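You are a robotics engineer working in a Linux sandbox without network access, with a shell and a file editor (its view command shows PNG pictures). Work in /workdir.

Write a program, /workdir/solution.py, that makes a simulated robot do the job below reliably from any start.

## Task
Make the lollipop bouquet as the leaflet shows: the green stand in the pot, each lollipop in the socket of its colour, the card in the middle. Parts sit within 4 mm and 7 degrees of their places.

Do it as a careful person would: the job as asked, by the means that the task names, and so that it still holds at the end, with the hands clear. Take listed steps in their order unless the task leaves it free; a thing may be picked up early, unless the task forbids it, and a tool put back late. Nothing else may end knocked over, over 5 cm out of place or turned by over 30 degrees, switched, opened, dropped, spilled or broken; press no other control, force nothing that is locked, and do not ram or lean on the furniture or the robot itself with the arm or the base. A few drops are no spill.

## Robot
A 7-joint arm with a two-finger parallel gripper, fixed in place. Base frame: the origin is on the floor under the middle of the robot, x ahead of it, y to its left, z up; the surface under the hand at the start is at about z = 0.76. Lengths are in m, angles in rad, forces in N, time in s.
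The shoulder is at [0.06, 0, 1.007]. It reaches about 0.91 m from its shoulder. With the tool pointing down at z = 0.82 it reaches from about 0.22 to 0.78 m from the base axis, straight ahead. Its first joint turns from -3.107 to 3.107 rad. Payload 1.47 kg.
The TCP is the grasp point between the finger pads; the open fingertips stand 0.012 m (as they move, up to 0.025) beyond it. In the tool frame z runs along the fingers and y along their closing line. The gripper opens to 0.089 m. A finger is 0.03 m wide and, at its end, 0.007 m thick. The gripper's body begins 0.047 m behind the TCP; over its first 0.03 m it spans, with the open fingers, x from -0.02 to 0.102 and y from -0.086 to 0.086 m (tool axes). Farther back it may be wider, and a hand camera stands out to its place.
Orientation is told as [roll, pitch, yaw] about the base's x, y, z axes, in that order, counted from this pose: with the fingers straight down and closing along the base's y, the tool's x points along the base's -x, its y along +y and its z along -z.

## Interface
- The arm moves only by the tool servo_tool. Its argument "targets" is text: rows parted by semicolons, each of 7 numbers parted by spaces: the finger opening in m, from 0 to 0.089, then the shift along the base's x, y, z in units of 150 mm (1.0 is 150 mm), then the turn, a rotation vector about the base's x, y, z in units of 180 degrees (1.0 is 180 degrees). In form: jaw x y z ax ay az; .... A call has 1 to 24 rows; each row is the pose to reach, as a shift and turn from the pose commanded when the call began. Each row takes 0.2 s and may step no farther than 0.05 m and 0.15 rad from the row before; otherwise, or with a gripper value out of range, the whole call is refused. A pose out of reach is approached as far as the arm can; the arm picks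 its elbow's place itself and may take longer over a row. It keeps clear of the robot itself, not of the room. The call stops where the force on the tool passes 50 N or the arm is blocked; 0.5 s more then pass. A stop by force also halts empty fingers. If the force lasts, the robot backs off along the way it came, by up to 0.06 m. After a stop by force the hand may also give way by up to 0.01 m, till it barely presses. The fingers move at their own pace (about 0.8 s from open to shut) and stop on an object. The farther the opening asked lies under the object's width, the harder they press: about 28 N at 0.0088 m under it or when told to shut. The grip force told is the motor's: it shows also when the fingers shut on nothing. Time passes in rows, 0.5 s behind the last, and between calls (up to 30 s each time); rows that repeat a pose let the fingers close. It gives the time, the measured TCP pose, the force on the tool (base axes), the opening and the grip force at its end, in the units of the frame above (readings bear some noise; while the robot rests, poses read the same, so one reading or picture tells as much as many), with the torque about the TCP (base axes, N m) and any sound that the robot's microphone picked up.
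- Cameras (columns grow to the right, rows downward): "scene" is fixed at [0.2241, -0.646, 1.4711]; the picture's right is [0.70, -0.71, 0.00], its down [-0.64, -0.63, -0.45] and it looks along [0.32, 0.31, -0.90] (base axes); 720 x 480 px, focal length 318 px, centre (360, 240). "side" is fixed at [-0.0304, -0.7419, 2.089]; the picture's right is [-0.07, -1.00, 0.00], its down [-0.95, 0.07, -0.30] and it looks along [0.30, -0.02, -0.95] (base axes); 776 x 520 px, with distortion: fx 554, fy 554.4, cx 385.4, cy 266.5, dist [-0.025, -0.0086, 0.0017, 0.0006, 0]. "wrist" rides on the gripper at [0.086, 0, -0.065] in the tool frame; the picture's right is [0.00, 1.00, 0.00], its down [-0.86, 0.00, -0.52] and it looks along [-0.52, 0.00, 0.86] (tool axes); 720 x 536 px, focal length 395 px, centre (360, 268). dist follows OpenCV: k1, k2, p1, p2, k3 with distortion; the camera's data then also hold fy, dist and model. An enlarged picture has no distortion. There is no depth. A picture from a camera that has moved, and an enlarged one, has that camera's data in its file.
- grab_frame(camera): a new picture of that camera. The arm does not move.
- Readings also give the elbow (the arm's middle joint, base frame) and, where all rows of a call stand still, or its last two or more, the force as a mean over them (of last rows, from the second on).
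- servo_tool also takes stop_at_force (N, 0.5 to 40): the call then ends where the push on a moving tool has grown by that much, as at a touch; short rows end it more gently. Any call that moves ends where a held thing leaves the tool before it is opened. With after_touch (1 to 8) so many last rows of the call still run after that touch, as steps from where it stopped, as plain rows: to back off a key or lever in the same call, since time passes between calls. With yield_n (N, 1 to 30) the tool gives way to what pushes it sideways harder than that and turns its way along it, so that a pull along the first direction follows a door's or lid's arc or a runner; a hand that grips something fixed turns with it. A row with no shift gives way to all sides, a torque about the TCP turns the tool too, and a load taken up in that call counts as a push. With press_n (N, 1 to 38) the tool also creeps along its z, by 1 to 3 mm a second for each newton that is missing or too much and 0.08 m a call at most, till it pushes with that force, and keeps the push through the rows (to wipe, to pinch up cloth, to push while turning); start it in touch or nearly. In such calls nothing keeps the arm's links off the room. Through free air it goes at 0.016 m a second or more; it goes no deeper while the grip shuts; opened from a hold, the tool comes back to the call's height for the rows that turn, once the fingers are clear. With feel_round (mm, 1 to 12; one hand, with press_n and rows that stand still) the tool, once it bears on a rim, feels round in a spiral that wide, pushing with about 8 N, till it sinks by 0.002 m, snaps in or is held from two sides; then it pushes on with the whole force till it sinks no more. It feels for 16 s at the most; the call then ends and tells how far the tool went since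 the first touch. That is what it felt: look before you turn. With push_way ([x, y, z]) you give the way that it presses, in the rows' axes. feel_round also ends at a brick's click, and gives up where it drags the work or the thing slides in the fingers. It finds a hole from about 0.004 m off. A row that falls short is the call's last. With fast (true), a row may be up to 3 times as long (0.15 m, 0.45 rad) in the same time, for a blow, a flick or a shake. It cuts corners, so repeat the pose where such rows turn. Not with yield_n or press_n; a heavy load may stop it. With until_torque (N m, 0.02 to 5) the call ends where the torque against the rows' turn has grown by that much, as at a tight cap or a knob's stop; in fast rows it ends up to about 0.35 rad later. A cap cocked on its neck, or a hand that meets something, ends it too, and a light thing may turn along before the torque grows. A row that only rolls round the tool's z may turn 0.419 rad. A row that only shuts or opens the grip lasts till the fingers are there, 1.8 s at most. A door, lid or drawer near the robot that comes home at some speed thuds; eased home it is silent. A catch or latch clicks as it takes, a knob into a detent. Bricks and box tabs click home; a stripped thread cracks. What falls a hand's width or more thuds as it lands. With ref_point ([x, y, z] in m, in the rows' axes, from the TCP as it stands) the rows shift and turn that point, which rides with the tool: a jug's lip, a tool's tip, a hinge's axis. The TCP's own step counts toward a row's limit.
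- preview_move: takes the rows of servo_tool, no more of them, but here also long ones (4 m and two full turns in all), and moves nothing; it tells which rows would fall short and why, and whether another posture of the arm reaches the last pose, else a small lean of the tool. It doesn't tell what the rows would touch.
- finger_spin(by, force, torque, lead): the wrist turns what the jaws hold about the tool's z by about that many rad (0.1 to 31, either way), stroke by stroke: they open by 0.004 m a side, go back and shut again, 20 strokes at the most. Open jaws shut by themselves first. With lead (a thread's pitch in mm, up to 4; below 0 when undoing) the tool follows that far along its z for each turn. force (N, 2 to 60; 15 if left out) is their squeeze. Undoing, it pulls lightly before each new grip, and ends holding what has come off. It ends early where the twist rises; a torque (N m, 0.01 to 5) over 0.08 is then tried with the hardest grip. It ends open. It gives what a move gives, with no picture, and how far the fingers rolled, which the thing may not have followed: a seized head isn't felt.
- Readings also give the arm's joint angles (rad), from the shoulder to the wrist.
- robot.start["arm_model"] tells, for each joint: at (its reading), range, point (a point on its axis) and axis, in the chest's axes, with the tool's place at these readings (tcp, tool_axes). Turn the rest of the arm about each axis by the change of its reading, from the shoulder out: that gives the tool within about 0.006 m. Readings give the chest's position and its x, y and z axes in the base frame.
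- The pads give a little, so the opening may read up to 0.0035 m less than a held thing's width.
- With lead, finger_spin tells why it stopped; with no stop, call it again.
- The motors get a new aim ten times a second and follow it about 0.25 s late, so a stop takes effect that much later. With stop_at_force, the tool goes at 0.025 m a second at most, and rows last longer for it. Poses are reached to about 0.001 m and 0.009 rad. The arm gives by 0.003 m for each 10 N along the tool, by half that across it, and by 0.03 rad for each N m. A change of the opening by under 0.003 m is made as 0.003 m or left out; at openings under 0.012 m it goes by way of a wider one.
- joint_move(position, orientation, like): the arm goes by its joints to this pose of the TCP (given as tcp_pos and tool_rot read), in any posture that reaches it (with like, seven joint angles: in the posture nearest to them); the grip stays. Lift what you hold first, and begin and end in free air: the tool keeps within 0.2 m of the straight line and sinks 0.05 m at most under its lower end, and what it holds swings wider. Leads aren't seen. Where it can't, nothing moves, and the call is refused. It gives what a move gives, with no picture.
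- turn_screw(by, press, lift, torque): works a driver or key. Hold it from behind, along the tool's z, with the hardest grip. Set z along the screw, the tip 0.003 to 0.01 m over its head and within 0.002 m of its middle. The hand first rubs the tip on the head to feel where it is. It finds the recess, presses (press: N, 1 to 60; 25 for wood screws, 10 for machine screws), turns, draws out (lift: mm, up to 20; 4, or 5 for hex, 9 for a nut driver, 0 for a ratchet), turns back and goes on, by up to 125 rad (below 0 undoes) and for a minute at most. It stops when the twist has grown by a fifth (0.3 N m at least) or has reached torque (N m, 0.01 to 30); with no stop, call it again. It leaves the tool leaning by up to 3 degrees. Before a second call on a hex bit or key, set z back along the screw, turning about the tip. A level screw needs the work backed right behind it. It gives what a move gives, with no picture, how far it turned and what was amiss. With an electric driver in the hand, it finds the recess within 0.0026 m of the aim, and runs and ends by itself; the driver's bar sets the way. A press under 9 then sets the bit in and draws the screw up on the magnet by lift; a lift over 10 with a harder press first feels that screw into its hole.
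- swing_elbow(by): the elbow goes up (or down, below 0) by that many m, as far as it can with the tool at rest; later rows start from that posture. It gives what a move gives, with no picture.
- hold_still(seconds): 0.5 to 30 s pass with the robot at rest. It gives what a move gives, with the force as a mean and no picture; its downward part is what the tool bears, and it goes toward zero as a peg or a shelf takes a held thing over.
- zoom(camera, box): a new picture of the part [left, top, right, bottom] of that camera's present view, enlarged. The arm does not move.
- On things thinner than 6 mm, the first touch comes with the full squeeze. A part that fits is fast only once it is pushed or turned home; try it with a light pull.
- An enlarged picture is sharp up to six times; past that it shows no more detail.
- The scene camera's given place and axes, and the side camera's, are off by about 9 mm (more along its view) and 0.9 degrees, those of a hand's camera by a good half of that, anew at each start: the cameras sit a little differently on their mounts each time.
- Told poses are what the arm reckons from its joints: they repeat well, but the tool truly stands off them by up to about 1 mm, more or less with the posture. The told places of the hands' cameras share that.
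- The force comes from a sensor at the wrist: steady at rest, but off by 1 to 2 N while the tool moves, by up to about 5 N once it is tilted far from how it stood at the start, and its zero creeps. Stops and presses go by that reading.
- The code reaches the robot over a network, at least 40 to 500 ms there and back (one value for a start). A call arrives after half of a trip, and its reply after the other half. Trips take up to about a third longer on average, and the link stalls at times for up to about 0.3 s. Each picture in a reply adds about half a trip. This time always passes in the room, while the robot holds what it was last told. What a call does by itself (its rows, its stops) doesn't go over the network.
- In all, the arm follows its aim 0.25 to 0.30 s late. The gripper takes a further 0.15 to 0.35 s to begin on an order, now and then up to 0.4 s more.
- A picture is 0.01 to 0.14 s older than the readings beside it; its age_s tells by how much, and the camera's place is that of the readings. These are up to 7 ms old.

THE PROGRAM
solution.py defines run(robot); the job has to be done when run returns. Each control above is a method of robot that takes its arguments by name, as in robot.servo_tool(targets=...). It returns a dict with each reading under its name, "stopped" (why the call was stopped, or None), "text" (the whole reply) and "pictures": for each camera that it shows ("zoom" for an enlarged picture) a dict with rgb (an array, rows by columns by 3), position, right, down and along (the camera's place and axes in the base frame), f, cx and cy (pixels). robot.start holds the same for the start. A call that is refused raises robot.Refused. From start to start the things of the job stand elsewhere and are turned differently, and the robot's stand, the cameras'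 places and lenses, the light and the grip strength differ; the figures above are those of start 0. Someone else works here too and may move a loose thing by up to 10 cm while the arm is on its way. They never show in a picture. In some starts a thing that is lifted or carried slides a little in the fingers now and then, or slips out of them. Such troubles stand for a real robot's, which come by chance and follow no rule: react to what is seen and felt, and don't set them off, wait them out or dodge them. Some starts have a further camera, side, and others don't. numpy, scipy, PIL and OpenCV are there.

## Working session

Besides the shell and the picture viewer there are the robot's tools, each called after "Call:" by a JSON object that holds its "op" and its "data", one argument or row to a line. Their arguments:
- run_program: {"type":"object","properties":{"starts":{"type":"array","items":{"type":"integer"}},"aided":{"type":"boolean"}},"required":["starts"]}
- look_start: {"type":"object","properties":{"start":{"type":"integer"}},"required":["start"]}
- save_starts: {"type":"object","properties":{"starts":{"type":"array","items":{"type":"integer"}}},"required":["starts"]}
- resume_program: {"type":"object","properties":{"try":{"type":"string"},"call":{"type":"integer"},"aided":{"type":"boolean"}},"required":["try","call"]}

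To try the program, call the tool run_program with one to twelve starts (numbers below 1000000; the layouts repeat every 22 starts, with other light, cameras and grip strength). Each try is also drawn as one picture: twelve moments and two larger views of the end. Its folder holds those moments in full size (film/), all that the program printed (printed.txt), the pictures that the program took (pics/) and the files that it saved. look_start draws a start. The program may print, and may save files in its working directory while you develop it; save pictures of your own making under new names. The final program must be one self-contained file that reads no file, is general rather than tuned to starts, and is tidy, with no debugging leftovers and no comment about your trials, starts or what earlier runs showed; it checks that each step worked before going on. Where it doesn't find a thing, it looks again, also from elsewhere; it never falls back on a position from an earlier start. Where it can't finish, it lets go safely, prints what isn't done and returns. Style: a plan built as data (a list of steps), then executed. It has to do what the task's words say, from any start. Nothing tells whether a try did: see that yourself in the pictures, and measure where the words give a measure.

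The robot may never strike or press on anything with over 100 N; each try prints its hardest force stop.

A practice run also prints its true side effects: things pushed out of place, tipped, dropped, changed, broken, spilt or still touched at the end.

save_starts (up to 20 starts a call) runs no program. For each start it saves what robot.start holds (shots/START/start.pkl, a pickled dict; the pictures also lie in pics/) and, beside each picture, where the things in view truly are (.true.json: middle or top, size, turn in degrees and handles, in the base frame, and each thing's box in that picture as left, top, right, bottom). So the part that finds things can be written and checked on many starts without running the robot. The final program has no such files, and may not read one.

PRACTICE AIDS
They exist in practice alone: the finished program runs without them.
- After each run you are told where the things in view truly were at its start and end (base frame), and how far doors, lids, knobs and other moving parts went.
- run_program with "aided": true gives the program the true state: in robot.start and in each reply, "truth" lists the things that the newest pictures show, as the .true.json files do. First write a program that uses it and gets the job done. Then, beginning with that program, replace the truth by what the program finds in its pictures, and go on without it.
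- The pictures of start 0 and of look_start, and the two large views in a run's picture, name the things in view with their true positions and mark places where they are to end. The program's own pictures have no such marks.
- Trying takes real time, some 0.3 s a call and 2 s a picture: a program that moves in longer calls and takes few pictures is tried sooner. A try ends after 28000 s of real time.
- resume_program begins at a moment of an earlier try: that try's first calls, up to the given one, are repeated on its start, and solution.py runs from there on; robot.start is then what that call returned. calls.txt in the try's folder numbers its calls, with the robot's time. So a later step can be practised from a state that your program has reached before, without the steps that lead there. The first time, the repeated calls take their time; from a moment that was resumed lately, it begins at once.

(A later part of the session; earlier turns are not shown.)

```bash
cd /workdir && sed -n 1320,2010p /tmp/tidy.py
```

```text
        ahead = (fingers * ways[:, None]).sum(-1)
        aside = norm(fingers - ahead[..., None] * ways[:, None])
        touch = np.where(aside < HEAD, ahead + np.sqrt(np.abs(HEAD ** 2 - aside ** 2)), -aside)
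        weights = np.exp((touch - touch.max(1, keepdims=True)) / 0.001)
        normals = -unit(((fingers - touch[..., None] * ways[:, None]) * weights[..., None]).sum(1))
        ends = head + lengths * unit((ways + normals) * [1, 1, 0])
        gain = np.subtract(*(np.min([solid.gap(place) for solid in self.others], 0) for place in (ends, head)))
        start, end = (local(self.poses["table"], place)[..., 1] for place in (head, ends))
        merits = [offers.merits, 8 * ((normals * ways).sum(1) - 0.8), 100 * (HEAD - 0.004 - aside.min(1)),
                  (gain - 0.006) / 0.03, (end + 0.13) / 0.03, (max(start, 0.13) - end) / 0.015]
        return offers._replace(tools=shifted(offers.tools, -(touch.max(1)[:, None] + 0.006) * ways),
                               lifts=(lengths + 0.006) * ways, merits=np.min(merits, 0))

    def offers(self, hold, rows, lifted, aimed):
        """The offers for these rows of options; those that were tried before cost more."""
        offers = offers_of(hold, self.pose, rows)
        tools, hovers, lifts, costs, merits = self.shoves(offers, rows) if hold is SHOVE else offers
        if aimed:
            merits = np.where(self.tip_shows(inverse(tools) @ self.pose), merits, -9)
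        for tool in self.tried:
            near = norm(tools[:, :3, 3] - tool[:3, 3]) < 0.01
            costs = costs + 2 * (near & (norm(turn_between(tools[:, :3, :3], tool[:3, :3])) < 0.3))
        return Offers(tools, hovers, lifts * lifted, costs, merits)

    def rate(self, hold, offers, worst=0.0):
        """For each offer the room that hand and part have, the ease that the arm has, and its posture at the hover."""
        own, fixed = solids_of(self.poses, [self.name]), solids_of(self.poses, but=(self.name, *COLOURS))
        room = np.minimum(offers.merits, self.elbow_room(
            offers.tools, [share * offers.hovers for share in (0, 0.2, 0.45, 0.7, 1)], hold.opening, own, worst))
        ease, postures, left = np.full(len(room), -9.0), np.zeros((len(room), 7)), room > worst
        if left.any():
            tools, hovers, lifts = (part[left] for part in offers[:3])
            beads, poses = self.beads[:1] if hold is SHOVE else self.beads, np.broadcast_to(self.pose, tools.shape)
            drag = [clearance(shifted(poses, share * lifts), beads, fixed, 0.0) for share in (0, 0.15, 0.4, 0.7, 1)]
            ungripped = own[:hold.solid] + own[hold.solid + 1:]
            room[left] = np.min([room[left], 1 + 400 * (np.min(drag, 0) - drag[0]),
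                                 self.elbow_room(tools, [0], hold.width, ungripped, worst),
                                 self.elbow_room(tools, [lifts / 3, lifts / 1.5, lifts], hold.width, (), worst)], 0)
            postures[left], ease[left] = self.reach(tools, [hovers, 0, lifts])
        return room, ease, postures

    def grasps(self, hold, lifted=True, aimed=False):
        """The grasps of this hold that can be made, about the best first; aimed ones keep the tip in sight."""
        def promise(rows):
            some = self.offers(hold, rows, lifted, aimed)
            room, ease, _ = self.rate(hold, some, worst=-1.5)
            return np.minimum(room, 0.5 * ease) - 0.03 * some.costs

        bounds = [list(map(end, hold.options)) for end in (min, max)]
        offers = self.offers(hold, climb(promise, *bounds) if hold.tight else grid(*hold.options), lifted, aimed)
        order = np.argsort(offers.costs, kind="stable")
        order = order[offers.merits[order] > 0]
        for batch in np.array_split(order, len(order) // 500 + 1):
            some = Offers(*(part[batch] for part in offers))
            room, ease, postures = self.rate(hold, some)
            merit = room + ease - some.costs
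            for k in np.argsort(-merit):
                if min(room[k], ease[k]) > 0:
                    yield Grasp(hold, some.tools[k], some.hovers[k], some.lifts[k], postures[k], room[k], merit[k])

    def delivery(self, grasps, berth):
        """The best of these grasps (of one hold) with its best seat in the berth, or None."""
        hold, host = grasps[0].hold, self.poses[berth.host]
        pairs = grid(range(len(grasps)), range(len(berth.seats)))
        goals, way = host @ berth.seats[pairs[:, 1]], host[:3, :3] @ berth.way
        tools = goals @ inverse(self.pose) @ np.array([grasp.tool for grasp in grasps])[pairs[:, 0]]
        hover, back = hover_over(tools, way, berth.depth), -0.06 * tools[:, :3, 2]
        inward = [0, -berth.depth * way, (hover - berth.depth * way) / 2, hover]
        room = np.minimum(self.elbow_room(tools, inward, hold.width),
                          self.elbow_room(tools, [0, back / 3, back], hold.opening))
        bystanders = solids_of(self.poses, but=(self.name, berth.host, "pot", *FLOOR))
        for shift in inward:
            room = np.minimum(room, 150 * (clearance(shifted(goals, shift), self.beads, bystanders, 0.01) - 0.002))
        left = np.flatnonzero(room > 0)
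        if not len(left):
            return None
        postures, ease = self.reach(tools[left], [hover[left], -berth.depth * way, 0, back[left]])
        starts = [grasps[k] for k in pairs[left, 0]]
        merit = room[left] + ease + [start.merit for start in starts]
        merit -= 0.08 * np.abs(postures - [start.posture for start in starts]).max(1)
        if berth.depth:
            mouth = put(goals[0], TIPS[self.name]) - (berth.depth + 0.012) * way
            eyes = put(tools[left], [CAMERA_AT])[:, 0] - (berth.depth + 0.005) * way
            merit -= sum(0.5 * hidden(mouth, eyes, bystanders, margin) for margin in (0.003, 0.007, 0.012))
        best = np.where(ease > 0, merit, -np.inf).argmax()
        seat = berth.seats[pairs[left[best], 1]]
        return Delivery(starts[best], seat, postures[best], merit[best]) if ease[best] > 0 else None

    def choose(self, berth, tight=False):
        """The best way to take the part and bring it to the berth, or None; tight holds are a last resort."""
        best = None
        for hold in HOLDS[self.name]:
            if hold.tight and (not tight or best and best.grasp.room > 0.25):
                break
            grasps = self.grasps(hold, aimed=berth.depth > 0)
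            for _ in range(5):
                if best and best.merit > 3.2 - hold.cost and not hold.tight:
                    break
                some = list(itertools.islice(grasps, max(4, 180 // len(berth.seats))))
                delivery = some and self.delivery(some, berth)
                if delivery and (not best or (delivery.grasp.room > best.grasp.room + 0.1 if hold.tight
                                              else delivery.merit > best.merit)):
                    best = delivery
                if not some or (best and best.merit > some[-1].merit + 1.5):
                    break
        return best

    def turning_grasp(self, goal):
        """A grasp with which the card can be turned to the goal where it stands, or None."""
        for hold in (DISC_HOLD, CARD_HOLD):
            for grasp in itertools.islice(self.grasps(hold, lifted=False), 40):
                tool = goal @ inverse(self.pose) @ grasp.tool
                path = np.vstack([between(grasp.tool, tool, 0.02, 0.15), [shifted(tool, -0.06 * tool[:3, 2])]])
                room, ease = self.elbow_room(path, [0], hold.opening), self.kinematics.solve(path, grasp.posture)[1]
                if np.min([room, ease]) > 0.02:
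                    return grasp
        return None

    def turning_push(self, goal):
        """A push that turns the card to the goal where it stands, or None."""
        offers = offers_of(DISC_PUSH, goal, grid(*DISC_PUSH.options))
        pushes = 0.03 * unit(offers.tools[:, :3, 2] * [1, 1, 0])
        tools = shifted(offers.tools, -pushes)
        room = self.elbow_room(tools, [offers.hovers, offers.hovers / 2, 0, pushes / 2, pushes], DISC_PUSH.opening)
        postures, ease = self.reach(tools, [offers.hovers, 0, pushes])
        merit = np.minimum(room, ease)
        k = (merit - 0.2 * offers.costs).argmax()
        if merit[k] <= 0:
            return None
        return Grasp(DISC_PUSH, tools[k], offers.hovers[k], pushes[k], postures[k], room[k], merit[k])

    def clearing(self, resting, pitches=(0,)):
        """A berth of free places on the board from which the part, resting like this, is easy to take."""
        board, hold = self.poses["board"], HOLDS[self.name][0]
        resting = frame(axes=resting)
        resting[2, 3] = 0.001 - (put(resting, self.beads[:, :3])[:, 2] - self.beads[:, 3]).min()
        spots = np.array([upright((x, y, 0), yaw) @ resting for x, y, yaw in
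                          grid(span(-0.26, 0.26, 0.04), span(-0.11, 0.11, 0.037), np.radians(range(0, 360, 30)))])
        spots = spots[(np.abs(put(spots, self.beads[:, :3])[..., :2]) < BOARD.half[:2] - 0.008).all((1, 2))]
        room = clearance(board @ spots, self.beads, self.others)
        roomy = np.argsort(-room)[:160]
        spots = spots[roomy]
        tools = board @ spots @ inverse(resting) @ offers_of(hold, resting, grid(*hold.options)[:1]).tools[0]
        merit = room[roomy] / 0.05 + self.elbow_room(tools, [0, 0.04 * Z], hold.opening)
        merit += self.reach(tools, [0.08 * Z, 0])[1] + np.random.default_rng(0).uniform(0, 0.3, len(spots))
        turns = [frame(axes=spin(pitch * Y) @ spin(roll * Z)) for pitch in pitches for roll in either_way(0.7, 0.35)]
        seats = [spot @ turn for spot in spots[np.argsort(-merit)[:16]] for turn in turns]
        return Berth("board", np.array(seats), -Z, 0.0)

    def parking(self):
        """The berth where the part can wait."""
        if self.name == "card":
            return card_rest()
        ahead = Planner(self.kinematics, {**self.poses, "bouquet": self.poses.get("pot", np.eye(4))}, self.name)
        if self.name == "stand":
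            return ahead.clearing(np.eye(3))
        return ahead.clearing(along((0, 0, 0), heading(0, -0.113), Z)[:3, :3], pitches=(0, 0.13))


# ---------------------------------------------------------------- keeping track of the things

# Each stop of a tour has the camera's place, 0.38 m over the board, and the point on the board that it looks at.
TOURS = [[((-0.36, -0.14), (-0.31, -0.05)), ((-0.30, 0.10), (-0.28, -0.05)), ((-0.05, 0.10), (-0.05, -0.07)),
          ((0.20, 0.07), (0.15, -0.07)), ((0.18, -0.18), (0.17, -0.04)), ((-0.08, -0.15), (-0.08, -0.05))],
         [((-0.16, -0.10), (-0.10, 0.08)), ((0.12, -0.10), (0.10, 0.08)), ((0.30, -0.08), (0.30, 0.08)),
          ((0.04, -0.02), (0.00, -0.10)), ((-0.22, 0.00), (-0.30, 0.05)), ((-0.45, 0.05), (-0.48, 0.02)),
          ((-0.48, -0.15), (-0.45, -0.05))]]

# What the arm keeps clear of, in the board's frame, before it has seen the things.
UNSEEN = [box((-1.0, 0.45), (-0.2, 1.0), (-0.05, 0.0)), box((-0.4, 0.3), (0.15, 0.4), (0, 0.27)),
          box((-0.4, 0.3), (-0.15, 0.15), (0, 0.09)), box((0.12, 0.36), (-0.05, 0.15), (0, 0.2))]

# How far from its seat a part may be seen, in metres and degrees; a lollipop this near can only be in its socket.
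SEATED = {"stand": (0.0035, 5.0), "card": (0.0035, 3.5), **dict.fromkeys(COLOURS, (0.005, 6.0))}


class Lost(Trouble):
    """A thing is not where it was."""


def title(name):
    return f"the {name} lollipop" if name in COLOURS else f"the {name}"


class Poses(dict):
    """The poses of the things that have been found, by their names."""

    def __missing__(self, name):
        raise Lost(f"{title(name)} was not found")


class Bench:
    """Where the things are, kept up to date with the hand camera."""

    def __init__(self, arm):
        self.arm, self.poses = arm, Poses()
        self.gain = np.ones(3, np.float32)

    def picture(self):
        view = self.arm.picture()
        view.gain = self.gain
        return view

    def tour(self, stops, board, solids):
        views = []
        for eye, target in stops:
            eye, target = put(board, [[*eye, 0.38], [*target, 0]])
            self.arm.face(target, norm(eye - target), eye - target, solids + [solid.at(board) for solid in UNSEEN])
            views.append(self.picture())
            views[-1].load = self.arm.load
        return views

    def discover(self):
        """Finds the workplace and the things on it, and how the hand camera sits."""
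        seen = [View(picture) for picture in self.arm.robot.start["pictures"].values()]
        for stops in TOURS:
            board = spot_board(seen, self.arm.kinematics.shoulder)[1]
            views = self.tour(stops, board, [])
            self.arm.mount, self.arm.errors, board = calibrate(views, board, self.arm.kinematics)
            if board.support > 0.5:
                break
            seen += views
        else:
            raise Trouble("the work board was not found")
        self.gain = white_balance(views, board.pose)
        for view in views:
            view.gain = self.gain
        table = fit(MODELS["table"], views, board.pose, (0.03, 0.015, 0, 0, 0, 0.025)).pose
        leaflet = fit(MODELS["leaflet"], views, table @ frame((0.045, 0.173, 0)), (0.02, 0.008, 0, 0, 0, 0.01)).pose
        self.poses.update(board=board.pose, table=table, gifts=table, leaflet=leaflet)
        self.survey(self.find(THINGS, views), TOURS[::-1])

    def find(self, names, views):
        """Finds these things in the views, first where they were, and tells which of them it could not find."""
        missing = []
        for name in names:
            former = [self.poses.pop(name)] if name in self.poses else []
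            seats = []
            if name in BERTHS and BERTHS[name].host in self.poses:
                seats = self.poses[BERTHS[name].host] @ BERTHS[name].seats[:4 if name == "stand" else 1]
            pose = Finder(views, self.poses).find(name, [*former, *seats])
            if pose is None:
                missing.append(name)
                continue
            # The card's faces look alike; it is taken to have turned the shorter way.
            reversed_card = name == "card" and former and pose[:3, 1] @ former[0][:3, 1] < 0
            self.poses[name] = pose @ upright((0, 0, 0), np.pi) if reversed_card else pose
        return missing

    def survey(self, names, tours=TOURS):
        """Looks for these things from one set of places, and for those still missing from the next."""
        for stops in tours:
            if names:
                names = self.find(names, self.tour(stops, self.poses["board"], solids_of(self.poses)))

    def examine(self, names, middle):
        """Finds these things anew from near their middle: from above and from two sides."""
        views = []
        for side in (heading(-2.4, 0.8), heading(-0.7, 0.8), Z):
            self.arm.face(middle, 0.26, self.poses["board"][:3, :3] @ side, solids_of(self.poses))
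< truncated lines 261-342 >
...:
        self.arm = Arm(robot)
        self.bench = Bench(self.arm)
        self.poses = self.bench.poses
        self.part = self.grasp = self.held = self.glimpse = None
        self.refuge = []
        self.tried = defaultdict(list)

    def planner(self, name):
        return Planner(self.arm.kinematics, self.poses, name, self.tried[name])

    def travel(self, posture):
        self.refuge = []
        self.arm.travel(posture, solids_of(self.poses, but=[self.part]))

    def withdraw(self):
        """Goes back into free air."""
        while self.refuge:
            self.arm.move(self.refuge.pop(0), step=0.01, stop_at_force=15)

    def gripping(self, hold):
        return 0.4 * hold.width < self.arm.width and abs(self.arm.width - hold.width) < 0.005

    def hold_on(self, name, grasp, held):
        self.part, self.grasp, self.held = name, grasp, held
        self.arm.load = beads_of([solid.at(held) for solid in MODELS[name].bulk], 0.01)
        self.poses[name] = self.arm.pose @ held

    def let_go(self):
        self.poses[self.part] = self.arm.pose @ self.held
        self.part, self.glimpse, self.arm.load = None, None, NO_LOAD
        self.arm.grip(self.grasp.hold.opening)

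    def release(self):
        """Opens the fingers and draws them back."""
        self.let_go()
        self.refuge = [shifted(self.arm.pose, -0.06 * self.arm.pose[:3, 2])]
        self.withdraw()

    def inspect(self):
        """Takes a picture and finds how the part lies in the fingers; the picture before helps if it agrees."""
        if not self.gripping(self.grasp.hold):
            raise Lost(f"{title(self.part)} left the fingers")
        view = self.bench.picture()
        others = [solid.at(inverse(view.tool)) for solid in solids_of(self.poses, but=[self.part, *FLOOR])]
        model, glimpse, pads = MODELS[self.part], view.in_hand(), frame(0.015 * Z)
        found = track(model, [glimpse], self.held, 2.5 * SLIDE, others, pads, held=True)
        if self.glimpse:
            both = fit(model, [glimpse, self.glimpse], found.pose, SLIDE, others, pads, held=True)
            found = both if both.support > 0.88 * found.support else found
        if found.support < 0.35:
            raise Trouble(f"{title(self.part)} does not show in the fingers")
        self.glimpse = glimpse
        self.hold_on(self.part, self.grasp, found.pose)
        return view

    def close_in(self, name, grasp):
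        """Brings the fingers to their place at the part by sight, and tells how the part lies to the tool."""
        arm, relative = self.arm, inverse(self.poses[name]) @ grasp.tool
        arm.grip(min(arm.jaw, grasp.hold.opening))
        self.travel(grasp.posture)
        arm.grip(grasp.hold.opening)
        self.refuge = [arm.pose]
        views = []
        for _ in range(2):
            views.append(self.bench.picture())
            self.bench.refit(name, views)
            tool = self.poses[name] @ relative
            if norm(tool[:3, 3] - grasp.tool[:3, 3]) > 0.008:
                raise Lost(f"{title(name)} has moved")
            self.refuge = [shifted(tool, grasp.hover)]
            arm.glide(shifted(tool, 0.45 * grasp.hover), step=0.005, stop_at_force=4)
        self.tried[name].append(tool)
        if arm.move(tool, step=0.003, stop_at_force=4):
            if norm(arm.pose[:3, 3] - tool[:3, 3]) > 0.003:
                raise Trouble("the fingers met something")
            arm.glide(shifted(arm.pose, 0.001 * unit(grasp.hover)))
        self.bench.refit(name, [*views, self.bench.picture()])
        return inverse(relative)

    def seize(self, name, grasp):
        held = self.close_in(name, grasp)
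        self.arm.grip(max(grasp.hold.width - 0.012, 0))
        if not self.gripping(grasp.hold):
            self.arm.grip(grasp.hold.opening)
            raise Lost(f"the fingers missed {title(name)}")
        self.hold_on(name, grasp, held)

    def shove(self, name, grasp):
        self.close_in(name, grasp)
        self.refuge.insert(0, self.arm.pose)
        self.arm.move(shifted(self.arm.pose, grasp.lift), step=0.003, stop_at_force=6)
        self.withdraw()

    def lift(self):
        start = self.arm.pose
        top = shifted(start, self.grasp.lift)
        if self.arm.move(top, step=0.005, stop_at_force=12) and self.gripping(self.grasp.hold):
            self.arm.move(start, step=0.005, stop_at_force=6)
            self.let_go()
            raise Trouble("the part does not come up")
        self.refuge = []
        self.inspect()

    def tool_for(self, berth, seat, height=0.0):
        """The tool's pose that holds the part this far over a seat."""
        return self.poses[berth.host] @ shifted(seat, -height * berth.way) @ inverse(self.held)

    def aim(self, berth, seat):
        """Brings the part just over the berth's mouth by sight; False if the way needs planning anew."""
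        planned = self.tool_for(berth, seat, berth.depth + 0.005)
        for _ in range(5):
            view = self.inspect()
            seen = not berth.depth or self.bench.refit(berth.host, [view])
            tool = self.tool_for(berth, seat, berth.depth + (0.005 if seen else 0.015))
            if norm(tool[:3, 3] - planned[:3, 3]) > 0.018:
                return False
            change = norm(tool[:3, 3] - self.arm.pose[:3, 3])
            self.refuge = [self.tool_for(berth, seat, berth.depth + 0.035)]
            self.arm.glide(tool, step=0.005, stop_at_force=5)
            if change < 0.002 or not berth.depth:
                break
        return True

    def push(self, berth, seat):
        """Lowers the part until it bears, and tells whether it is then in its seat.

        A tip that bears on the mouth tells how far it truly is from the camera; the aim is mended by that."""
        goal = seat
        for _ in range(3):
            self.arm.move(self.tool_for(berth, goal, -0.002), step=0.002, stop_at_force=6)
            if not berth.depth:
                self.hold_on(self.part, self.grasp, self.held)
                return self.bench.sits(self.part, berth, 0.012, 20)
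            self.glimpse = None
            self.bench.refit(berth.host, [self.inspect()])
            if self.bench.sits(self.part, berth, 0.0045, 6):
                return True
            tip, eye = local(self.poses[berth.host], put(self.arm.pose, [put(self.held, TIPS[self.part]), CAMERA_AT]))
            height = (put(seat, TIPS[self.part]) - tip) @ berth.way - berth.depth
            if abs(height) > 0.007:
                break
            goal = shifted(seat, height * (berth.way - (tip - eye) / ((tip - eye) @ berth.way)))
            self.arm.glide(self.tool_for(berth, goal, berth.depth + height + 0.004), step=0.002, stop_at_force=5)
        return False

    def bring(self, berth):
        """Puts the held part into the berth."""
        name = self.part
        for _ in range(5):
            self.withdraw()
            self.hold_on(name, self.grasp, self.held)
            delivery = self.planner(name).delivery([self.grasp._replace(tool=self.arm.pose)], berth)
            if not delivery:
                raise Trouble(f"{title(name)} cannot be brought to its place as it is held")
            self.travel(delivery.posture)
            try:
                if self.aim(berth, delivery.seat) and self.push(berth, delivery.seat):
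                    return self.release()
            except Lost:
                if not self.gripping(self.grasp.hold):
                    raise
                self.look_around()
        raise Trouble(f"{title(name)} does not go in")

    def carry(self, name, delivery, berth):
        disturbed = self.bench.touching(name)
        self.seize(name, delivery.grasp)
        self.lift()
        self.bring(berth)
        if (name, berth.host) != ("card", "stand"):
            self.bench.confirm(name)
        self.bench.survey(disturbed)

    def look_around(self):
        """Finds all things anew but the one in the hand."""
        self.withdraw()
        self.poses.pop(self.part, None)
        self.bench.survey([name for name in THINGS if name != self.part])

    def put_down(self):
        """Puts the held part aside: at rest if it can, else as it is held, else right below."""
        self.hold_on(self.part, self.grasp, self.held)
        planner = self.planner(self.part)
        as_held = self.poses["board"][:3, :3].T @ planner.pose[:3, :3]
        for berth in (planner.parking(), planner.clearing(as_held)):
            try:
                return self.bring(berth)
            except Trouble:
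                if not self.gripping(self.grasp.hold):
                    return self.let_go()
        top = self.arm.pose
        self.arm.move(shifted(top, (BOARD_TOP - top[2, 3]) * Z), step=0.005, stop_at_force=4)
        self.let_go()
        self.refuge = [top]

    def recover(self, name):
        """After a trouble with a part: gets the hand empty and clear, and finds the things anew."""
        self.withdraw()
        if self.part:
            self.arm.follow([self.arm.pose])
            if self.gripping(self.grasp.hold):
                self.put_down()
            else:
                self.let_go()
        try:
            self.look_around()
            self.bench.examine([name], put(self.poses[name], TIPS[name] / 2))
        except Trouble as trouble:
            print(f"Trouble while looking around: {trouble}.")


# ---------------------------------------------------------------- the steps
# A step's action is tried until its check holds. It is told how often it was tried before, and dares more each time.

def lay_aside(hand, name, least=0.0, tight=False):
    """Lays a part down where it is easy to take; False if there is no grasp on it with the least room."""
    planner = hand.planner(name)
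    berth = planner.parking()
    delivery = planner.choose(berth, tight)
    if not delivery or delivery.grasp.room < least:
        return False
    hand.carry(name, delivery, berth)
    return True


def make_room(hand, name):
    """Lays aside a loose lollipop near the part, if it can; the nearest of those that lie on top goes first."""
    near = hand.bench.touching(name, 0.045)
    return any(lay_aside(hand, colour) for colour in sorted(near, key=lambda c: len(hand.planner(c).pinned_by())))


def free_lollipop(hand, colour, tries):
    """Gets a lollipop out of a tight spot: by a safe grasp, by clearing round it, by a shove or by a narrow grasp."""
    if hand.planner(colour).pinned_by() and make_room(hand, colour):
        return
    if lay_aside(hand, colour, least=0.2 - 0.05 * tries, tight=True) or make_room(hand, colour):
        return
    shove = next(hand.planner(colour).grasps(SHOVE), None)
    if shove:
        hand.shove(colour, shove)
        hand.look_around()
    elif not lay_aside(hand, colour, tight=True):
        raise Trouble("no grasp was found")


def place_stand(hand, name, tries):
    planner, berth = hand.planner(name), BERTHS[name]
    if planner.pinned_by() and tries < 3 and make_room(hand, name):
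        return
    toward_back = (hand.poses["pot"] @ berth.seats)[:, :3, 1] @ hand.poses["board"][:3, 1]
    for seats in (berth.seats[[toward_back.argmax()]], berth.seats):
        choice = berth._replace(seats=seats)
        delivery = planner.choose(choice)
        if delivery:
            return hand.carry(name, delivery, choice)
        if tries < 2 and make_room(hand, name):
            return
    if not lay_aside(hand, name, tight=True):
        raise Trouble("no grasp was found")


def place_lollipop(hand, colour, tries):
    planner, berth = hand.planner(colour), BERTHS[colour]
    if planner.pinned_by() and tries < 4:
        return
    delivery = planner.choose(berth)
    if delivery and delivery.merit > 2.2 - 1.2 * tries:
        hand.carry(colour, delivery, berth)
    elif tries:
        free_lollipop(hand, colour, tries - 1)


def insert_card(hand, name, _tries):
    for entry in CARD_ENTRIES:
        delivery = hand.planner(name).choose(entry)
        if delivery:
            hand.carry(name, delivery, entry)
            hand.poses[name] = hand.poses[name] @ frame((POST_DEPTH - entry.depth) * Z)
            return hand.bench.review()
    if not lay_aside(hand, name, tight=True):
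        raise Trouble("no grasp was found")


def turn_card(hand, name, _tries):
    """Turns the card toward its place by a stroke that the arm can make: in the fingers, or else by a push."""
    berth, planner = BERTHS[name], hand.planner(name)
    turn = turn_between(planner.pose[:3, :3], (hand.poses["stand"] @ berth.seats[0])[:3, :3]) @ Z
    for stroke in (3.2, 1.2, 0.6, 0.3):
        seat = upright((0, 0, 0), np.clip(turn, -stroke, stroke) - turn) @ berth.seats[0]
        goal = hand.poses["stand"] @ seat
        if grasp := planner.turning_grasp(goal):
            hand.seize(name, grasp)
            goal[:2, 3] = hand.poses[name][:2, 3]
            hand.arm.move(goal @ inverse(hand.held), step=0.002, stop_at_force=6)
            hand.release()
            return hand.bench.review()
        if stroke < 0.7 and (push := planner.turning_push(goal)):
            hand.shove(name, push)
            return hand.bench.review()
    raise Trouble("no grasp was found")


# Stages follow the leaflet's order; within a stage the order is free. Stage 0 only prepares, and may be given up.
Step = namedtuple("Step", "stage words part action check")
PLAN = [
    *(Step(0, f"{title(colour)} within reach", colour, free_lollipop, Bench.within_reach) for colour in COLOURS),
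    Step(1, "the green stand in the pot", "stand", place_stand, Bench.seated),
    *(Step(2, f"{title(colour)} in its socket", colour, place_lollipop, Bench.seated) for colour in COLOURS),
    Step(3, "the card in the middle", "card", insert_card, Bench.in_post),
    Step(4, "the card facing the red lollipop", "card", turn_card, Bench.seated),
]
MOST_TRIES, MOST_PREPARING = 12, 4


def open_steps(plan, bench):
    return [step for step in plan if not step.check(bench, step.part)]


def execute(plan, hand):
    tries = dict.fromkeys(plan, 0)
    while steps := open_steps([step for step in plan if step.stage or tries[step] < MOST_PREPARING], hand.bench):
        step = min(steps, key=lambda step: (step.stage, tries[step]))
        if tries[step] >= MOST_TRIES:
            return
        try:
            step.action(hand, step.part, tries[step])
        except Trouble as trouble:
            print(f"Trouble with {step.words}: {trouble}.")
            hand.recover(step.part)
        tries[step] += 1 if step.part in hand.poses else 3


def run(robot):
    hand = Hand(robot)
    try:
        hand.bench.discover()
        execute(PLAN, hand)
        hand.arm.face(hand.poses["pot"][:3, 3], 0.48, Z, solids_of(hand.poses))
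    except Trouble as trouble:
        print(f"Stopped: {trouble}.")
    left = open_steps([step for step in PLAN if step.stage], hand.bench)
    print("Not done: " + "; ".join(step.words for step in left) + "." if left else "The bouquet is done.")
```

```bash
cd /workdir && grep -n "a move was stopped" runs/027_start97/log.txt | head; n=$(grep -n "a move was stopped" runs/027_start97/log.txt | head -1 | cut -d: -f1); sed -n "$((n-62)),$((n+60))p" runs/027_start97/log.txt | cut -c1-230
```

```text
466:    raise Trouble("a move was stopped")
467:<run_path>.Trouble: a move was stopped
583:    raise Trouble("a move was stopped")
584:<run_path>.Trouble: a move was stopped
  picture 47
route 10 [47. 47.] 0 0 1
    . 311.1 [ 650.4   79.9 1068.7] 0.0889 0.1 [-0.1  0.   0. ]  
jump off by 0.01 
  picture 48
route 10 [47. 47.] 0 0 2
    . 313.6 [ 582.1   18.5 1057.1] 0.0889 0.1 [ 1.2  0.9 -1.2]  
jump off by 0.02 
    . 315.0 [ 513.8  -42.4 1045.1] 0.0889 0.1 [ 1.6  0.7 -1. ]  
jump off by 0.05 
  picture 49
route 10 [47. 47.] 0 0 2
    . 316.8 [ 457.1   38.6 1046.4] 0.0889 0.1 [ 1.1  1.9 -1.5]  
jump off by 0.03 
    . 318.2 [ 399.8  118.4 1046.9] 0.0889 0.1 [ 1.1  2.7 -0.9]  
jump off by 0.02 
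  picture 50
  find orange 0.53 503 0.82
  find orange 0.18 327 0.0
  find orange 0.69 505 0.83
  guesses [0.55, 0.32, 0.27, 0.18, 0.1, 0.07, 0.06, 0.05]
  find orange 0.69 504 0.83
  find orange 0.42 492 0.83
  find orange 0.34 481 0.66
found orange [-124.4  -99.2   15.8]
  seat yellow [ 10.1 223.5  42.2] [-25.2  88.6   2.3]
plan orange 1 -0.12
== carry orange board 0 0.036 0.51 0.58
    . 345.6 [ 400.   118.2 1047. ] 0.0355 0.1 [ 1.1  2.6 -0.8]  
route 2 [47. 40.] 0.025 0 3
    . 346.5 [ 400.2  118.4 1072.7] 0.0355 0.1 [ 1.1  2.4 -0.8]  
jump off by 0.0 
    . 348.1 [388.1 219.9 911.4] 0.0371 0.7 [ 2.3 -0.1  5.3]  
jump off by 0.07 
    . 348.9 [389.1 221.8 890.4] 0.0398 1.9 [ 1.2  0.3 12. ]  
jump off by 0.07 
  picture 51
    track 0.8 0.84 94 94 1.9
  refit orange 0.8 94 [-0.5 -0.4  2.4] [-0.1  0.2 -0. ]
    . 350.2 [389.2 222.7 892.3] 0.0394 0.1 [-1.2  0.7  5.4] stopped in row 2: the force on the tool changed by as much as was asked; the commanded pose now lies on the row's line, as far along as the tool got 
Traceback (most recent call last):
  File "solution.py", line 2008, in execute
    step.action(hand, step.part, tries[step])
    ~~~~~~~~~~~^^^^^^^^^^^^^^^^^^^^^^^^^^^^^^
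  File "solution.py", line 1950, in place_lollipop
    free_lollipop(hand, colour, tries - 1)
    ~~~~~~~~~~~~~^^^^^^^^^^^^^^^^^^^^^^^^^
  File "solution.py", line 1915, in free_lollipop
    if lay_aside(hand, colour, least=0.2 - 0.05 * tries, tight=True) or make_room(hand, colour):
       ~~~~~~~~~^^^^^^^^^^^^^^^^^^^^^^^^^^^^^^^^^^^^^^^^^^^^^^^^^^^^
  File "solution.py", line 1901, in lay_aside
    hand.carry(name, delivery, berth)
    ~~~~~~~~~~^^^^^^^^^^^^^^^^^^^^^^^
  File "solution.py", line 1844, in carry
    self.seize(name, delivery.grasp)
    ~~~~~~~~~~^^^^^^^^^^^^^^^^^^^^^^
  File "solution.py", line 1754, in seize
    held = self.close_in(name, grasp)
  File "solution.py", line 1744, in close_in
    arm.glide(shifted(tool, 0.45 * grasp.hover), step=0.005, stop_at_force=4)
    ~~~~~~~~~^^^^^^^^^^^^^^^^^^^^^^^^^^^^^^^^^^^^^^^^^^^^^^^^^^^^^^^^^^^^^^^^
  File "solution.py", line 1064, in glide
    raise Trouble("a move was stopped")
<run_path>.Trouble: a move was stopped

    . 351.5 [386.3 221.7 891. ] 0.0406 1.9 [ 1.7  1.6 15. ]  
route 3 [ 2. 47.] 0.025 0 5
    . 352.4 [386.9 222.3 915.5] 0.0367 0.0 [0.  0.6 0.5]  
jump off by 0.0 
    . 354.4 [311.6 267.1 966. ] 0.0359 0.0 [-0.1  0.1  0.3]  
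jump off by 0.01 
    . 356.5 [ 236.7  312.2 1016.4] 0.0359 0.2 [ 0.5 -0.2 -0.6]  
jump off by 0.05 
    . 358.5 [ 161.1  357.5 1066. ] 0.0359 0.1 [ 1.5  0.6 -1.3]  
jump off by 0.06 
    . 359.4 [ 161.   357.7 1040.8] 0.0359 0.0 [ 1.4  0.4 -1.2]  
jump off by 0.07 
    . 361.0 [ 161.   357.5 1040.9] 0.0885 0.1 [ 1.5  0.5 -1.3]  
  picture 52
route 10 [47. 47.] 0 0 2
    . 363.1 [ 253.7  384.  1055.5] 0.0885 0.0 [ 0.3  0.3 -0.6]  
jump off by 0.03 
    . 364.7 [ 346.6  409.6 1070.3] 0.0885 0.0 [ 0.4  1.1 -0.8]  
jump off by 0.03 
  picture 53
route 10 [47. 47.] 0 0 1
    . 366.2 [ 503.3  250.7 1071.9] 0.0885 0.1 [ 0.2  0.3 -0.2]  
jump off by 0.17 [ 0.17  0.01 -0.17 -0.01 -0.    0.    0.  ]
  picture 54
route 10 [47. 47.] 0 0 1
    . 367.8 [ 650.7   78.4 1068.7] 0.0885 0.1 [-0.2  0.   0.2]  
jump off by 0.01 
  picture 55
route 10 [47. 47.] 0 0 2
    . 369.5 [ 582.4   18.3 1056.9] 0.0885 0.1 [ 0.8  1.2 -1. ]  
jump off by 0.01 
    . 371.0 [ 513.7  -42.8 1045.1] 0.0885 0.1 [ 1.5  0.9 -1.3]  
jump off by 0.05 
  picture 56
route 10 [47. 47.] 0 0 2
    . 372.7 [ 457.5   38.3 1046.8] 0.0885 0.0 [ 2.   1.4 -1.1]  
jump off by 0.03 
    . 374.2 [ 399.9  118.5 1046.9] 0.0881 0.1 [ 0.9  2.6 -0.5]  
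jump off by 0.02 
  picture 57
  find holder 0.74 391 0.95
found holder [-190.1    0.6   -0.4]
  find card holder 0.9 97 1.0
found card holder [240.2  60.6  -1.3]
  find pot 0.65 696 1.0
  find pot 0.65 696 1.0
  find pot 0.65 696 1.0
  find pot 0.65 696 1.0
  find pot 0.15 619 0.37
  find pot 0.16 626 0.44
found pot [-33.5 -12.7  -0.2]
  find stand 0.18 877 0.03
  find stand 0.16 896 0.05
  find stand 0.17 895 0.02
  find stand 0.16 860 0.02
  find stand 0.18 851 0.04
  find stand 0.17 893 0.03
  find stand 0.2 949 0.33
```

```bash
cd /workdir && cat src/m7_arm.py; sed -n 1578,1665p /tmp/tidy.py
```

```text
# ---------------------------------------------------------------- moving the arm

POINTING_DOWN = np.diag([-1.0, 1.0, -1.0])


class Trouble(Exception):
    """A step did not work out."""


class Arm:
    """The arm with its gripper and hand camera."""

    def __init__(self, robot):
        self.robot = robot
        self.kinematics = Kinematics(robot.start)
        self.mount, self.errors = np.eye(4), np.zeros(7)
        self.note(robot.start)
        self.jaw = min(self.width, WIDE_OPEN)
        self.load = NO_LOAD
        self.offset = robot.start["pictures"]["wrist"]["position"] - put(self.pose, CAMERA_AT)

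    def note(self, reply):
        """Takes in the readings of a reply and tells why the call was stopped, if it was."""
        told = frame(reply["tcp_pos"], Rotation.from_euler("xyz", reply["tool_rot"]).as_matrix() @ POINTING_DOWN)
        self.joints = np.array(reply["joint angles"])
        self.pose = self.kinematics.drift(self.joints, self.errors) @ told
        self.width = reply["width"]
        log("    .", reply.get("time"), (self.pose[:3, 3] * 1e3).round(1), self.width, reply["grip_force"], np.array(reply["contact_force"]), reply.get("stopped") or "", reply.get("sound") or "")
        return reply.get("stopped")

    def follow(self, poses, **options):
        rows = [[self.jaw, *(pose[:3, 3] - self.pose[:3, 3]) / 0.15,
                 *turn_between(self.pose[:3, :3], pose[:3, :3]) / np.pi] for pose in poses]
        targets = "; ".join(" ".join(f"{number:.6f}" for number in row) for row in rows)
        try:
            return self.note(self.robot.servo_tool(targets=targets, **options))
        except self.robot.Refused as refusal:
            return str(refusal)

    def move(self, goal, step=0.025, **options):
        """Goes straight to the pose and tells why it stopped short, if it did."""
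        poses = between(self.pose, goal, step, 0.1)[1:]
        while len(poses) > 22:
            stopped, poses = self.follow(poses[:22], **options), poses[22:]
            if stopped:
                return stopped
        return self.follow([*poses, goal], **options)

    def glide(self, goal, **options):
        if self.move(goal, **options):
            raise Trouble("a move was stopped")

    def grip(self, jaw):
        if jaw != self.jaw:
            self.jaw = jaw
            self.follow([self.pose])

    def picture(self):
        view = View(self.robot.grab_frame(camera="wrist")["pictures"]["wrist"], self.offset, self.width, self.joints)
        view.correct(self.kinematics.drift(self.joints, self.errors), self.mount)
        self.pose = view.tool
        return view

    def room(self, joints, solids):
        """How far arm, hand and load stay from the solids in each posture."""
        poses = self.kinematics.forward(joints)
        tips, _, body = hand_beads(round(self.width, 3))
        return np.minimum(clearance(poses, np.vstack([tips[::3], body, self.load]), solids),
                          self.kinematics.clearance(joints, solids))

    def route(self, posture, solids):
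        """Postures that lead to the given one with the TCP near the straight line, or above it.

        The way may be tight at its ends; away from them it is to be wide."""
        ends = np.array([self.joints, posture])
        places, tight = self.kinematics.forward(ends)[:, :3, 3], self.room(ends, solids) - 0.003
        stride, drawback = (0.7, 2.0) if len(self.load) else (1.2, 0.3)
        shares = span(0, 1, stride / max(np.abs(ends[1] - ends[0]).max(), 0.1))[:, None]
        detours = itertools.product((0, 0.025, 0.05, 0.08, 0.12, 0.18, 0.25), (0, 0.06, 0.12, 0.25))
        best = -np.inf, None
        for lift, inward in sorted(detours, key=lambda detour: detour[0] + drawback * detour[1]):
            plain = ends[0] + shares * (ends[1] - ends[0])
            poses = self.kinematics.forward(plain)
            poses[:, :3, 3] = places[0] + shares * (places[1] - places[0]) + lift * Z
            poses[:, :2, 3] *= 1 - inward
            joints, merit = self.kinematics.solve(poses, plain)
            stops = [ends[0], *joints[(merit > 0) & (np.abs(joints[:, None] - ends).max(2).min(1) > 0.02)], ends[1]]
            path = np.vstack([np.linspace(a, b, 2 + int(np.abs(b - a).max() / 0.04)) for a, b in zip(stops, stops[1:])])
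            room = self.room(path, solids)
            wanted = np.minimum((tight + 0.08 * np.abs(path[:, None] - ends).max(2)).min(1), 0.04)
            spare = (room - wanted).min()
            if spare > best[0] and room.min() > min(tight.min(), 0.008):
                best = spare, stops[1:]
            if spare >= 0:
                break
        log("route", round(best[0] * 1e3), (tight * 1e3).round(), lift, inward, len(best[1] or ()))
        if best[1] is None:
            raise Trouble("there is no free way")
        return best[1]

    def jump(self, pose, posture, halvings=2):
        """One move by the joints; where the robot refuses it, two shorter ones."""
        rpy = Rotation.from_matrix(pose[:3, :3] @ POINTING_DOWN).as_euler("xyz")
        try:
            reply = self.robot.joint_move(position=pose[:3, 3].tolist(), orientation=rpy.tolist(),
                                          like=posture.tolist())
        except self.robot.Refused as refusal:
            log("refused", refusal)
            if not halvings:
                raise Trouble("the robot refuses the move") from refusal
            middle = (self.joints + posture) / 2
            self.jump(self.kinematics.forward(middle)[0], middle, halvings - 1)
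            return self.jump(pose, posture, halvings - 1)
        if self.note(reply):
            raise Trouble("a move was stopped")
        log("jump off by", np.abs(self.joints - posture).max().round(2), (self.joints - posture).round(2) if np.abs(self.joints - posture).max() > .1 else "")

    def travel(self, posture, solids):
        """Goes to the posture through free air."""
        for stop in self.route(posture, solids):
            self.jump(self.kinematics.forward(stop)[0], stop)

    def face(self, target, distance, side, solids):
        """Brings the camera to look at the target, as nearly from the given side as it can."""
        outward = np.arctan2(*(target - self.kinematics.shoulder)[1::-1])
        sides = np.vstack([unit(side), Z, heading(*grid(np.radians(range(0, 360, 30)), [1.3, 1.05, 0.8]).T)])
        options = [(2 * angle(way, side) + 0.25 * abs(roll) + 4 * farther, way, roll, farther) for way in sides
                   for roll in (0, 0.7, -0.7, 1.4, -1.4) for farther in (0, 0.08)]
        options.sort(key=lambda option: option[0])
        for first in range(0, len(options), 30):
            batch = options[first:first + 30]
            cameras = np.array([along(target + (distance + farther) * way, -way, np.cross(heading(outward + roll), way))
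                                for _, way, roll, farther in batch])
            joints, merit = self.kinematics.postures(cameras @ inverse(NOMINAL_MOUNT))
            good = (merit > 0.08) & (self.room(joints, solids) > 0.03)
            if good.any():
                self.travel(joints[good.argmax()], solids)
                return self.grip(self.jaw if len(self.load) else WIDE_OPEN)
        raise Trouble("there is no place to look from")
        for side in (heading(-2.4, 0.8), heading(-0.7, 0.8), Z):
            self.arm.face(middle, 0.26, self.poses["board"][:3, :3] @ side, solids_of(self.poses))
            views.append(self.picture())
        self.survey(self.find(names, views))

    def review(self):
        self.examine(BOUQUET, put(self.poses["pot"], 0.15 * Z))

    def refit(self, name, views):
        """Makes a thing's pose more exact from close views, and tells whether they show enough of it for that."""
        model, others = MODELS[name], solids_of(self.poses, but=[name, *FLOOR])
        found = newest = track(model, views, self.poses[name], SPREADS[name], others)
        if len(views) > 1:
            newest = fit(model, views[-1:], found.pose, 0.3 * np.array(SPREADS[name]), others, search=False)
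        if newest.marks < 20:
            return False
        if min(found.support, newest.support) < 0.45:
            raise Lost(f"{title(name)} is not where it was")
        riders = [part for part in BERTHS if BERTHS[part].host == name and self.seated(part)]
        for part in riders:
            self.poses[part] = found.pose @ inverse(self.poses[name]) @ self.poses[part]
        if name == "stand" and self.seated(name):
            self.poses["pot"] = found.pose @ inverse(self.poses[name]) @ self.poses["pot"]
        self.poses[name] = found.pose
        return True

    def confirm(self, name):
        """Looks whether a part that was just let go has stayed there; a seated one is taken to lie on its seat."""
        released = self.poses[name]
        was_seated = self.seated(name)
        self.refit(name, [self.picture()])
        if was_seated and self.sits(name, BERTHS[name], 0.006, 6):
            self.poses[name] = released

    def sits(self, name, berth, shift, turn):
        """Whether a part lies within a shift and a turn (in degrees) of a seat in the berth."""
        if name not in self.poses or berth.host not in self.poses:
            return False
        pose, seats = self.poses[name], self.poses[berth.host] @ berth.seats
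        shifts = norm(put(seats, [TIPS[name] / 2])[:, 0] - put(pose, TIPS[name] / 2))
        turns = norm(turn_between(seats[:, :3, :3], pose[:3, :3]))
        if name in COLOURS:
            turns = angle(seats[:, :3, 2], pose[:3, 2])
        return bool(((shifts < shift) & (turns < np.radians(turn))).any())

    def seated(self, name):
        """Whether a part sits in its place in the bouquet."""
        return self.sits(name, BERTHS[name], *SEATED[name])

    def touching(self, name, gap=0.003):
        """The loose lollipops within this gap of a part, the nearest first."""
        own, beads = solids_of(self.poses, [name]), beads_of(LOLLIPOP, 0.002)
        gaps = {colour: clearance(self.poses[colour], beads, own)[0] for colour in COLOURS
                if colour != name and colour in self.poses and not self.seated(colour)}
        return [colour for colour in sorted(gaps, key=gaps.get) if gaps[colour] < gap]

    def within_reach(self, colour):
        """Whether a lollipop will still be easy to take when the rest of the bouquet stands."""
        if self.seated(colour) or not {colour, "pot"} <= self.poses.keys():
            return True
        gone = {"stand", *COLOURS} - {colour, *self.touching(colour)}
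        poses = {name: pose for name, pose in self.poses.items() if name not in gone}
        planner = Planner(self.arm.kinematics, {**poses, "bouquet": poses["pot"]}, colour)
        return any(grasp.room > 0.15 for hold in HOLDS[colour] if not hold.tight
                   for grasp in itertools.islice(planner.grasps(hold), 30))

    def in_post(self, name):
        """Whether the card's stick stands in the post, however deep and however turned."""
        if name not in self.poses or "stand" not in self.poses:
            return False
        tip = local(self.poses["stand"] @ POST, put(self.poses[name], TIPS[name]))
        return bool(stands_in_hole(self.poses[name]) and norm(tip[:2]) < 0.006 and tip[2] > 0.01)


# ---------------------------------------------------------------- handling the parts

# How far a part may have moved in the fingers, along and about the tool's axes.
SLIDE = np.array([0.002, 0.0005, 0.002, 0.02, 0.06, 0.02])


class Hand:
    """Takes parts and puts them into berths."""

    def __init__(self, robot):
        self.arm = Arm(robot)
        self.bench = Bench(self.arm)
        self.poses = self.bench.poses
        self.part = self.grasp = self.held = self.glimpse = None
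```

```bash
cd /workdir && grep -n "== carry" runs/027_start97/log.txt; n=$(grep -n "== carry yellow board" runs/027_start97/log.txt | head -1 | cut -d: -f1); sed -n "$((n-30)),$((n+95))p" runs/027_start97/log.txt | cut -c1-200
```

```text
84:== carry blue board 1 0.01 0.66 0.73
125:== carry stand pot 1 0.036 1.0 3.87
177:== carry red stand 0 0.046 0.55 3.26
265:== carry blue stand 0 0.046 1.0 3.54
334:== carry yellow board 0 0.036 0.35 0.06
431:== carry orange board 0 0.036 0.51 0.58
651:== carry blue board 0 0.046 0.1 2.87
865:== carry stand pot 1 0.036 1.0 3.69
940:== carry red stand 0 0.046 1.0 3.73
1065:== carry blue stand 0 0.046 0.93 3.62
1127:== carry purple board 0 0.036 0.97 1.37
1179:== carry yellow stand 0 0.046 0.9 3.63
1243:== carry orange board 0 0.036 0.61 0.56
1291:== carry purple stand 0 0.046 0.78 3.24
1357:== carry orange stand 0 0.046 1.0 3.53
1427:== carry card stand 1 0.02 1.0 3.14
    track 0.87 0.87 121 121 0.0
  held blue 0.85 242 at [-7. -0. 14.] tip [ 65.2 -26.2  95.6] turn [ 0.  -0.1 -0. ]
    track 0.84 0.86 39 38 0.1
  refit stand 0.84 39 [-1.6 -0.6 -0.1] [ 0.  -0.  -0.1]
    . 215.4 [547.6 218.2 979.6] 0.0308 22.3 [ 1.   0.3 -1.3]  
  picture 36
    track 0.87 0.87 121 121 0.0
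  held blue 0.87 242 at [-6.9  0.  13.8] tip [ 65.1 -26.2  95.6] turn [ 0.  -0.2 -0. ]
    track 0.82 0.86 108 103 0.7
  refit stand 0.82 108 [-0.6 -0.4 -0.3] [ 0.1 -0.   0.3]
    . 216.9 [547.7 218.3 979.7] 0.0308 23.7 [ 0.4  0.8 -1.2]  
    . 221.9 [539.4 215.  942.5] 0.0308 22.4 [1.4 0.4 2. ]  
push blue short -0.1
  picture 37
    track 0.86 0.86 96 96 0.0
  held blue 0.86 96 at [-7. -0. 14.] tip [ 67.5 -26.1  93.5] turn [-0.   1.8  0.1]
    track 0.87 0.88 159 158 0.1
  refit stand 0.87 159 [ 0.2 -0.  -0.5] [ 0.  -0.   0.1]
  seat blue [-0.8  0.3  0.4] [ 0.5  1.1 -0. ]
    . 223.5 [539.  214.7 940.2] 0.046 0.1 [ 0.8  0.3 -0.7]  
    . 226.7 [512.5 205.9 993.6] 0.046 0.1 [ 1.  0. -1.]  
  picture 38
    track 0.83 0.86 96 96 1.0
  refit blue 0.83 96 [-0.5 -0.3 -0.5] [-0.   0.3 -0. ]
  seat blue [-0.6  0.3  0. ] [0.5 1.2 0. ]
plan orange 0 None
  seat orange [166.1 -51.3  92.9] [-18.3  92.6  -1.8]
plan purple 0 None
  seat purple [-294.7  131.9   51.2] [-20.6  79.5  -2.8]
plan yellow 1 None
== carry yellow board 0 0.036 0.35 0.06
    . 256.2 [512.6 205.9 993.5] 0.0359 0.1 [ 1.1  0.  -1.1]  
route 1 [35. 47.] 0.025 0 6
    . 257.1 [ 513.1  206.3 1018.7] 0.0359 0.1 [ 1.1  0.8 -0.7]  
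jump off by 0.0 
    . 259.0 [469.7 224.5 990.6] 0.0359 0.0 [ 0.4  0.7 -0.7]  
jump off by 0.02 
    . 260.8 [425.8 242.8 962.5] 0.0359 0.0 [ 0.2  0.1 -0.3]  
jump off by 0.09 
    . 262.7 [383.1 261.3 935.2] 0.0359 0.0 [-0.6  0.3  0.2]  
jump off by 0.13 [-0.13  0.    0.13 -0.    0.01 -0.   -0.01]
    . 264.6 [339.4 279.8 906.8] 0.0359 0.1 [-0.4  0.1  0.6]  
jump off by 0.23 [-0.23  0.    0.23  0.    0.   -0.    0.  ]
    . 265.6 [340.1 279.3 881.7] 0.0359 0.0 [-0.3  0.1  0.5]  
jump off by 0.23 [-0.23  0.    0.23  0.   -0.01 -0.    0.01]
  picture 39
    track 0.48 0.79 99 99 2.2
  refit yellow 0.8 99 [-2.7  0.6  1.2] [ 1.3 -5.  -0. ]
    . 268.7 [334.  266.4 839.3] 0.0359 0.1 [-0.2  0.2  0.9]  
  picture 40
    track 0.77 0.8 194 193 0.2
  refit yellow 0.76 94 [-0.3 -0.1 -0.1] [-0.4 -0.7  0. ]
    . 270.0 [335.  267.1 839.2] 0.0359 0.1 [-0.6  0.2  0.7]  
    . 273.4 [337.2 255.5 804. ] 0.0359 0.1 [-0.4  0.4  1. ]  
  picture 41
    track 0.74 0.76 288 288 0.2
  refit yellow 0.74 95 [-0.7  0.4 -0.3] [ 0.1 -0.7 -0. ]
    . 275.0 [337.2 255.6 804.1] 0.0289 21.5 [-0.8  0.6  0.6]  
    . 279.1 [337.7 256.1 884.1] 0.0289 21.6 [-0.1  0.2  0.5]  
  picture 42
    track 0.77 0.76 85 85 0.3
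  held yellow 0.77 85 at [ 4.5  0.1 21.5] tip [104.9  49.1  28.7] turn [ 0.  -3.  -0.1]
route 3 [22. 47.] 0.08 0.25 5
    . 281.0 [253.3 192.  964. ] 0.0289 22.1 [0.  0.5 0.3]  
jump off by 0.02 
    . 282.5 [311.1 124.6 960.7] 0.0289 22.5 [-0.3  0.7  0.2]  
jump off by 0.01 
    . 283.9 [368.4  58.1 957.8] 0.0289 22.4 [-0.4  0.4  0.2]  
jump off by 0.01 
    . 285.2 [426.5  -8.9 955. ] 0.0289 21.9 [-0.2  0.1  0.3]  
jump off by 0.01 
    . 286.6 [568.6 -11.3 874.4] 0.0289 22.1 [-0.3  0.2  0.1]  
jump off by 0.0 
  picture 43
    track 0.74 0.74 84 84 0.0
  held yellow 0.75 170 at [ 4.6  0.1 21.4] tip [105.2  48.9  27.9] turn [-0.   0.5 -0.1]
    . 290.4 [567.8 -18.1 811.4] 0.0289 21.9 [-0.5  0.   0.1]  
    . 292.2 [573.1 -17.1 804.3] 0.0289 21.8 [-0.2 -0.2  0. ]  
push yellow short -1.7
    . 293.7 [573.1 -17.1 804.3] 0.0355 0.0 [-0.2  0.3 -0.1]  
    . 296.9 [566.6  -5.4 862. ] 0.0355 0.0 [-0.4  0.   0.2]  
  picture 44
    track 0.45 0.84 97 98 3.8
  refit yellow 0.86 98 [-1.5 -0.3  6.8] [-0.1 -4.9 -0. ]
route 3 [-56.  47.] 0 0 2
    . 299.0 [363.2 175.7 951.6] 0.0355 0.1 [ 0.3 -0.3  0. ]  
jump off by 0.03 
    . 301.1 [ 160.6  356.9 1041.4] 0.0355 0.0 [ 1.4  0.7 -0.9]  
jump off by 0.06 
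    . 302.7 [ 160.5  357.1 1040.9] 0.0889 0.1 [ 1.5  0.4 -1.2]  
  picture 45
route 10 [47. 47.] 0 0 2
    . 304.6 [ 254.4  383.1 1055.4] 0.0889 0.1 [ 0.6  0.6 -0.8]  
jump off by 0.02 
    . 306.4 [ 346.1  409.3 1070.5] 0.0889 0.1 [-0.1  1.2 -0.4]  
jump off by 0.01 
  picture 46
route 10 [47. 47.] 0 0 1
    . 308.7 [ 501.2  253.  1072.6] 0.0889 0.0 [ 0.3  0.3 -0.2]  
jump off by 0.16 [ 0.16  0.   -0.15 -0.   -0.    0.    0.  ]
  picture 47
route 10 [47. 47.] 0 0 1
    . 311.1 [ 650.4   79.9 1068.7] 0.0889 0.1 [-0.1  0.   0. ]  
jump off by 0.01 
  picture 48
route 10 [47. 47.] 0 0 2
    . 313.6 [ 582.1   18.5 1057.1] 0.0889 0.1 [ 1.2  0.9 -1.2]  
jump off by 0.02 
    . 315.0 [ 513.8  -42.4 1045.1] 0.0889 0.1 [ 1.6  0.7 -1. ]  
jump off by 0.05 
  picture 49
route 10 [47. 47.] 0 0 2
    . 316.8 [ 457.1   38.6 1046.4] 0.0889 0.1 [ 1.1  1.9 -1.5]  
jump off by 0.03 
    . 318.2 [ 399.8  118.4 1046.9] 0.0889 0.1 [ 1.1  2.7 -0.9]  
jump off by 0.02 
  picture 50
  find orange 0.53 503 0.82
  find orange 0.18 327 0.0
  find orange 0.69 505 0.83
  guesses [0.55, 0.32, 0.27, 0.18, 0.1, 0.07, 0.06, 0.05]
  find orange 0.69 504 0.83
  find orange 0.42 492 0.83
  find orange 0.34 481 0.66
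found orange [-124.4  -99.2   15.8]
  seat yellow [ 10.1 223.5  42.2] [-25.2  88.6   2.3]
```

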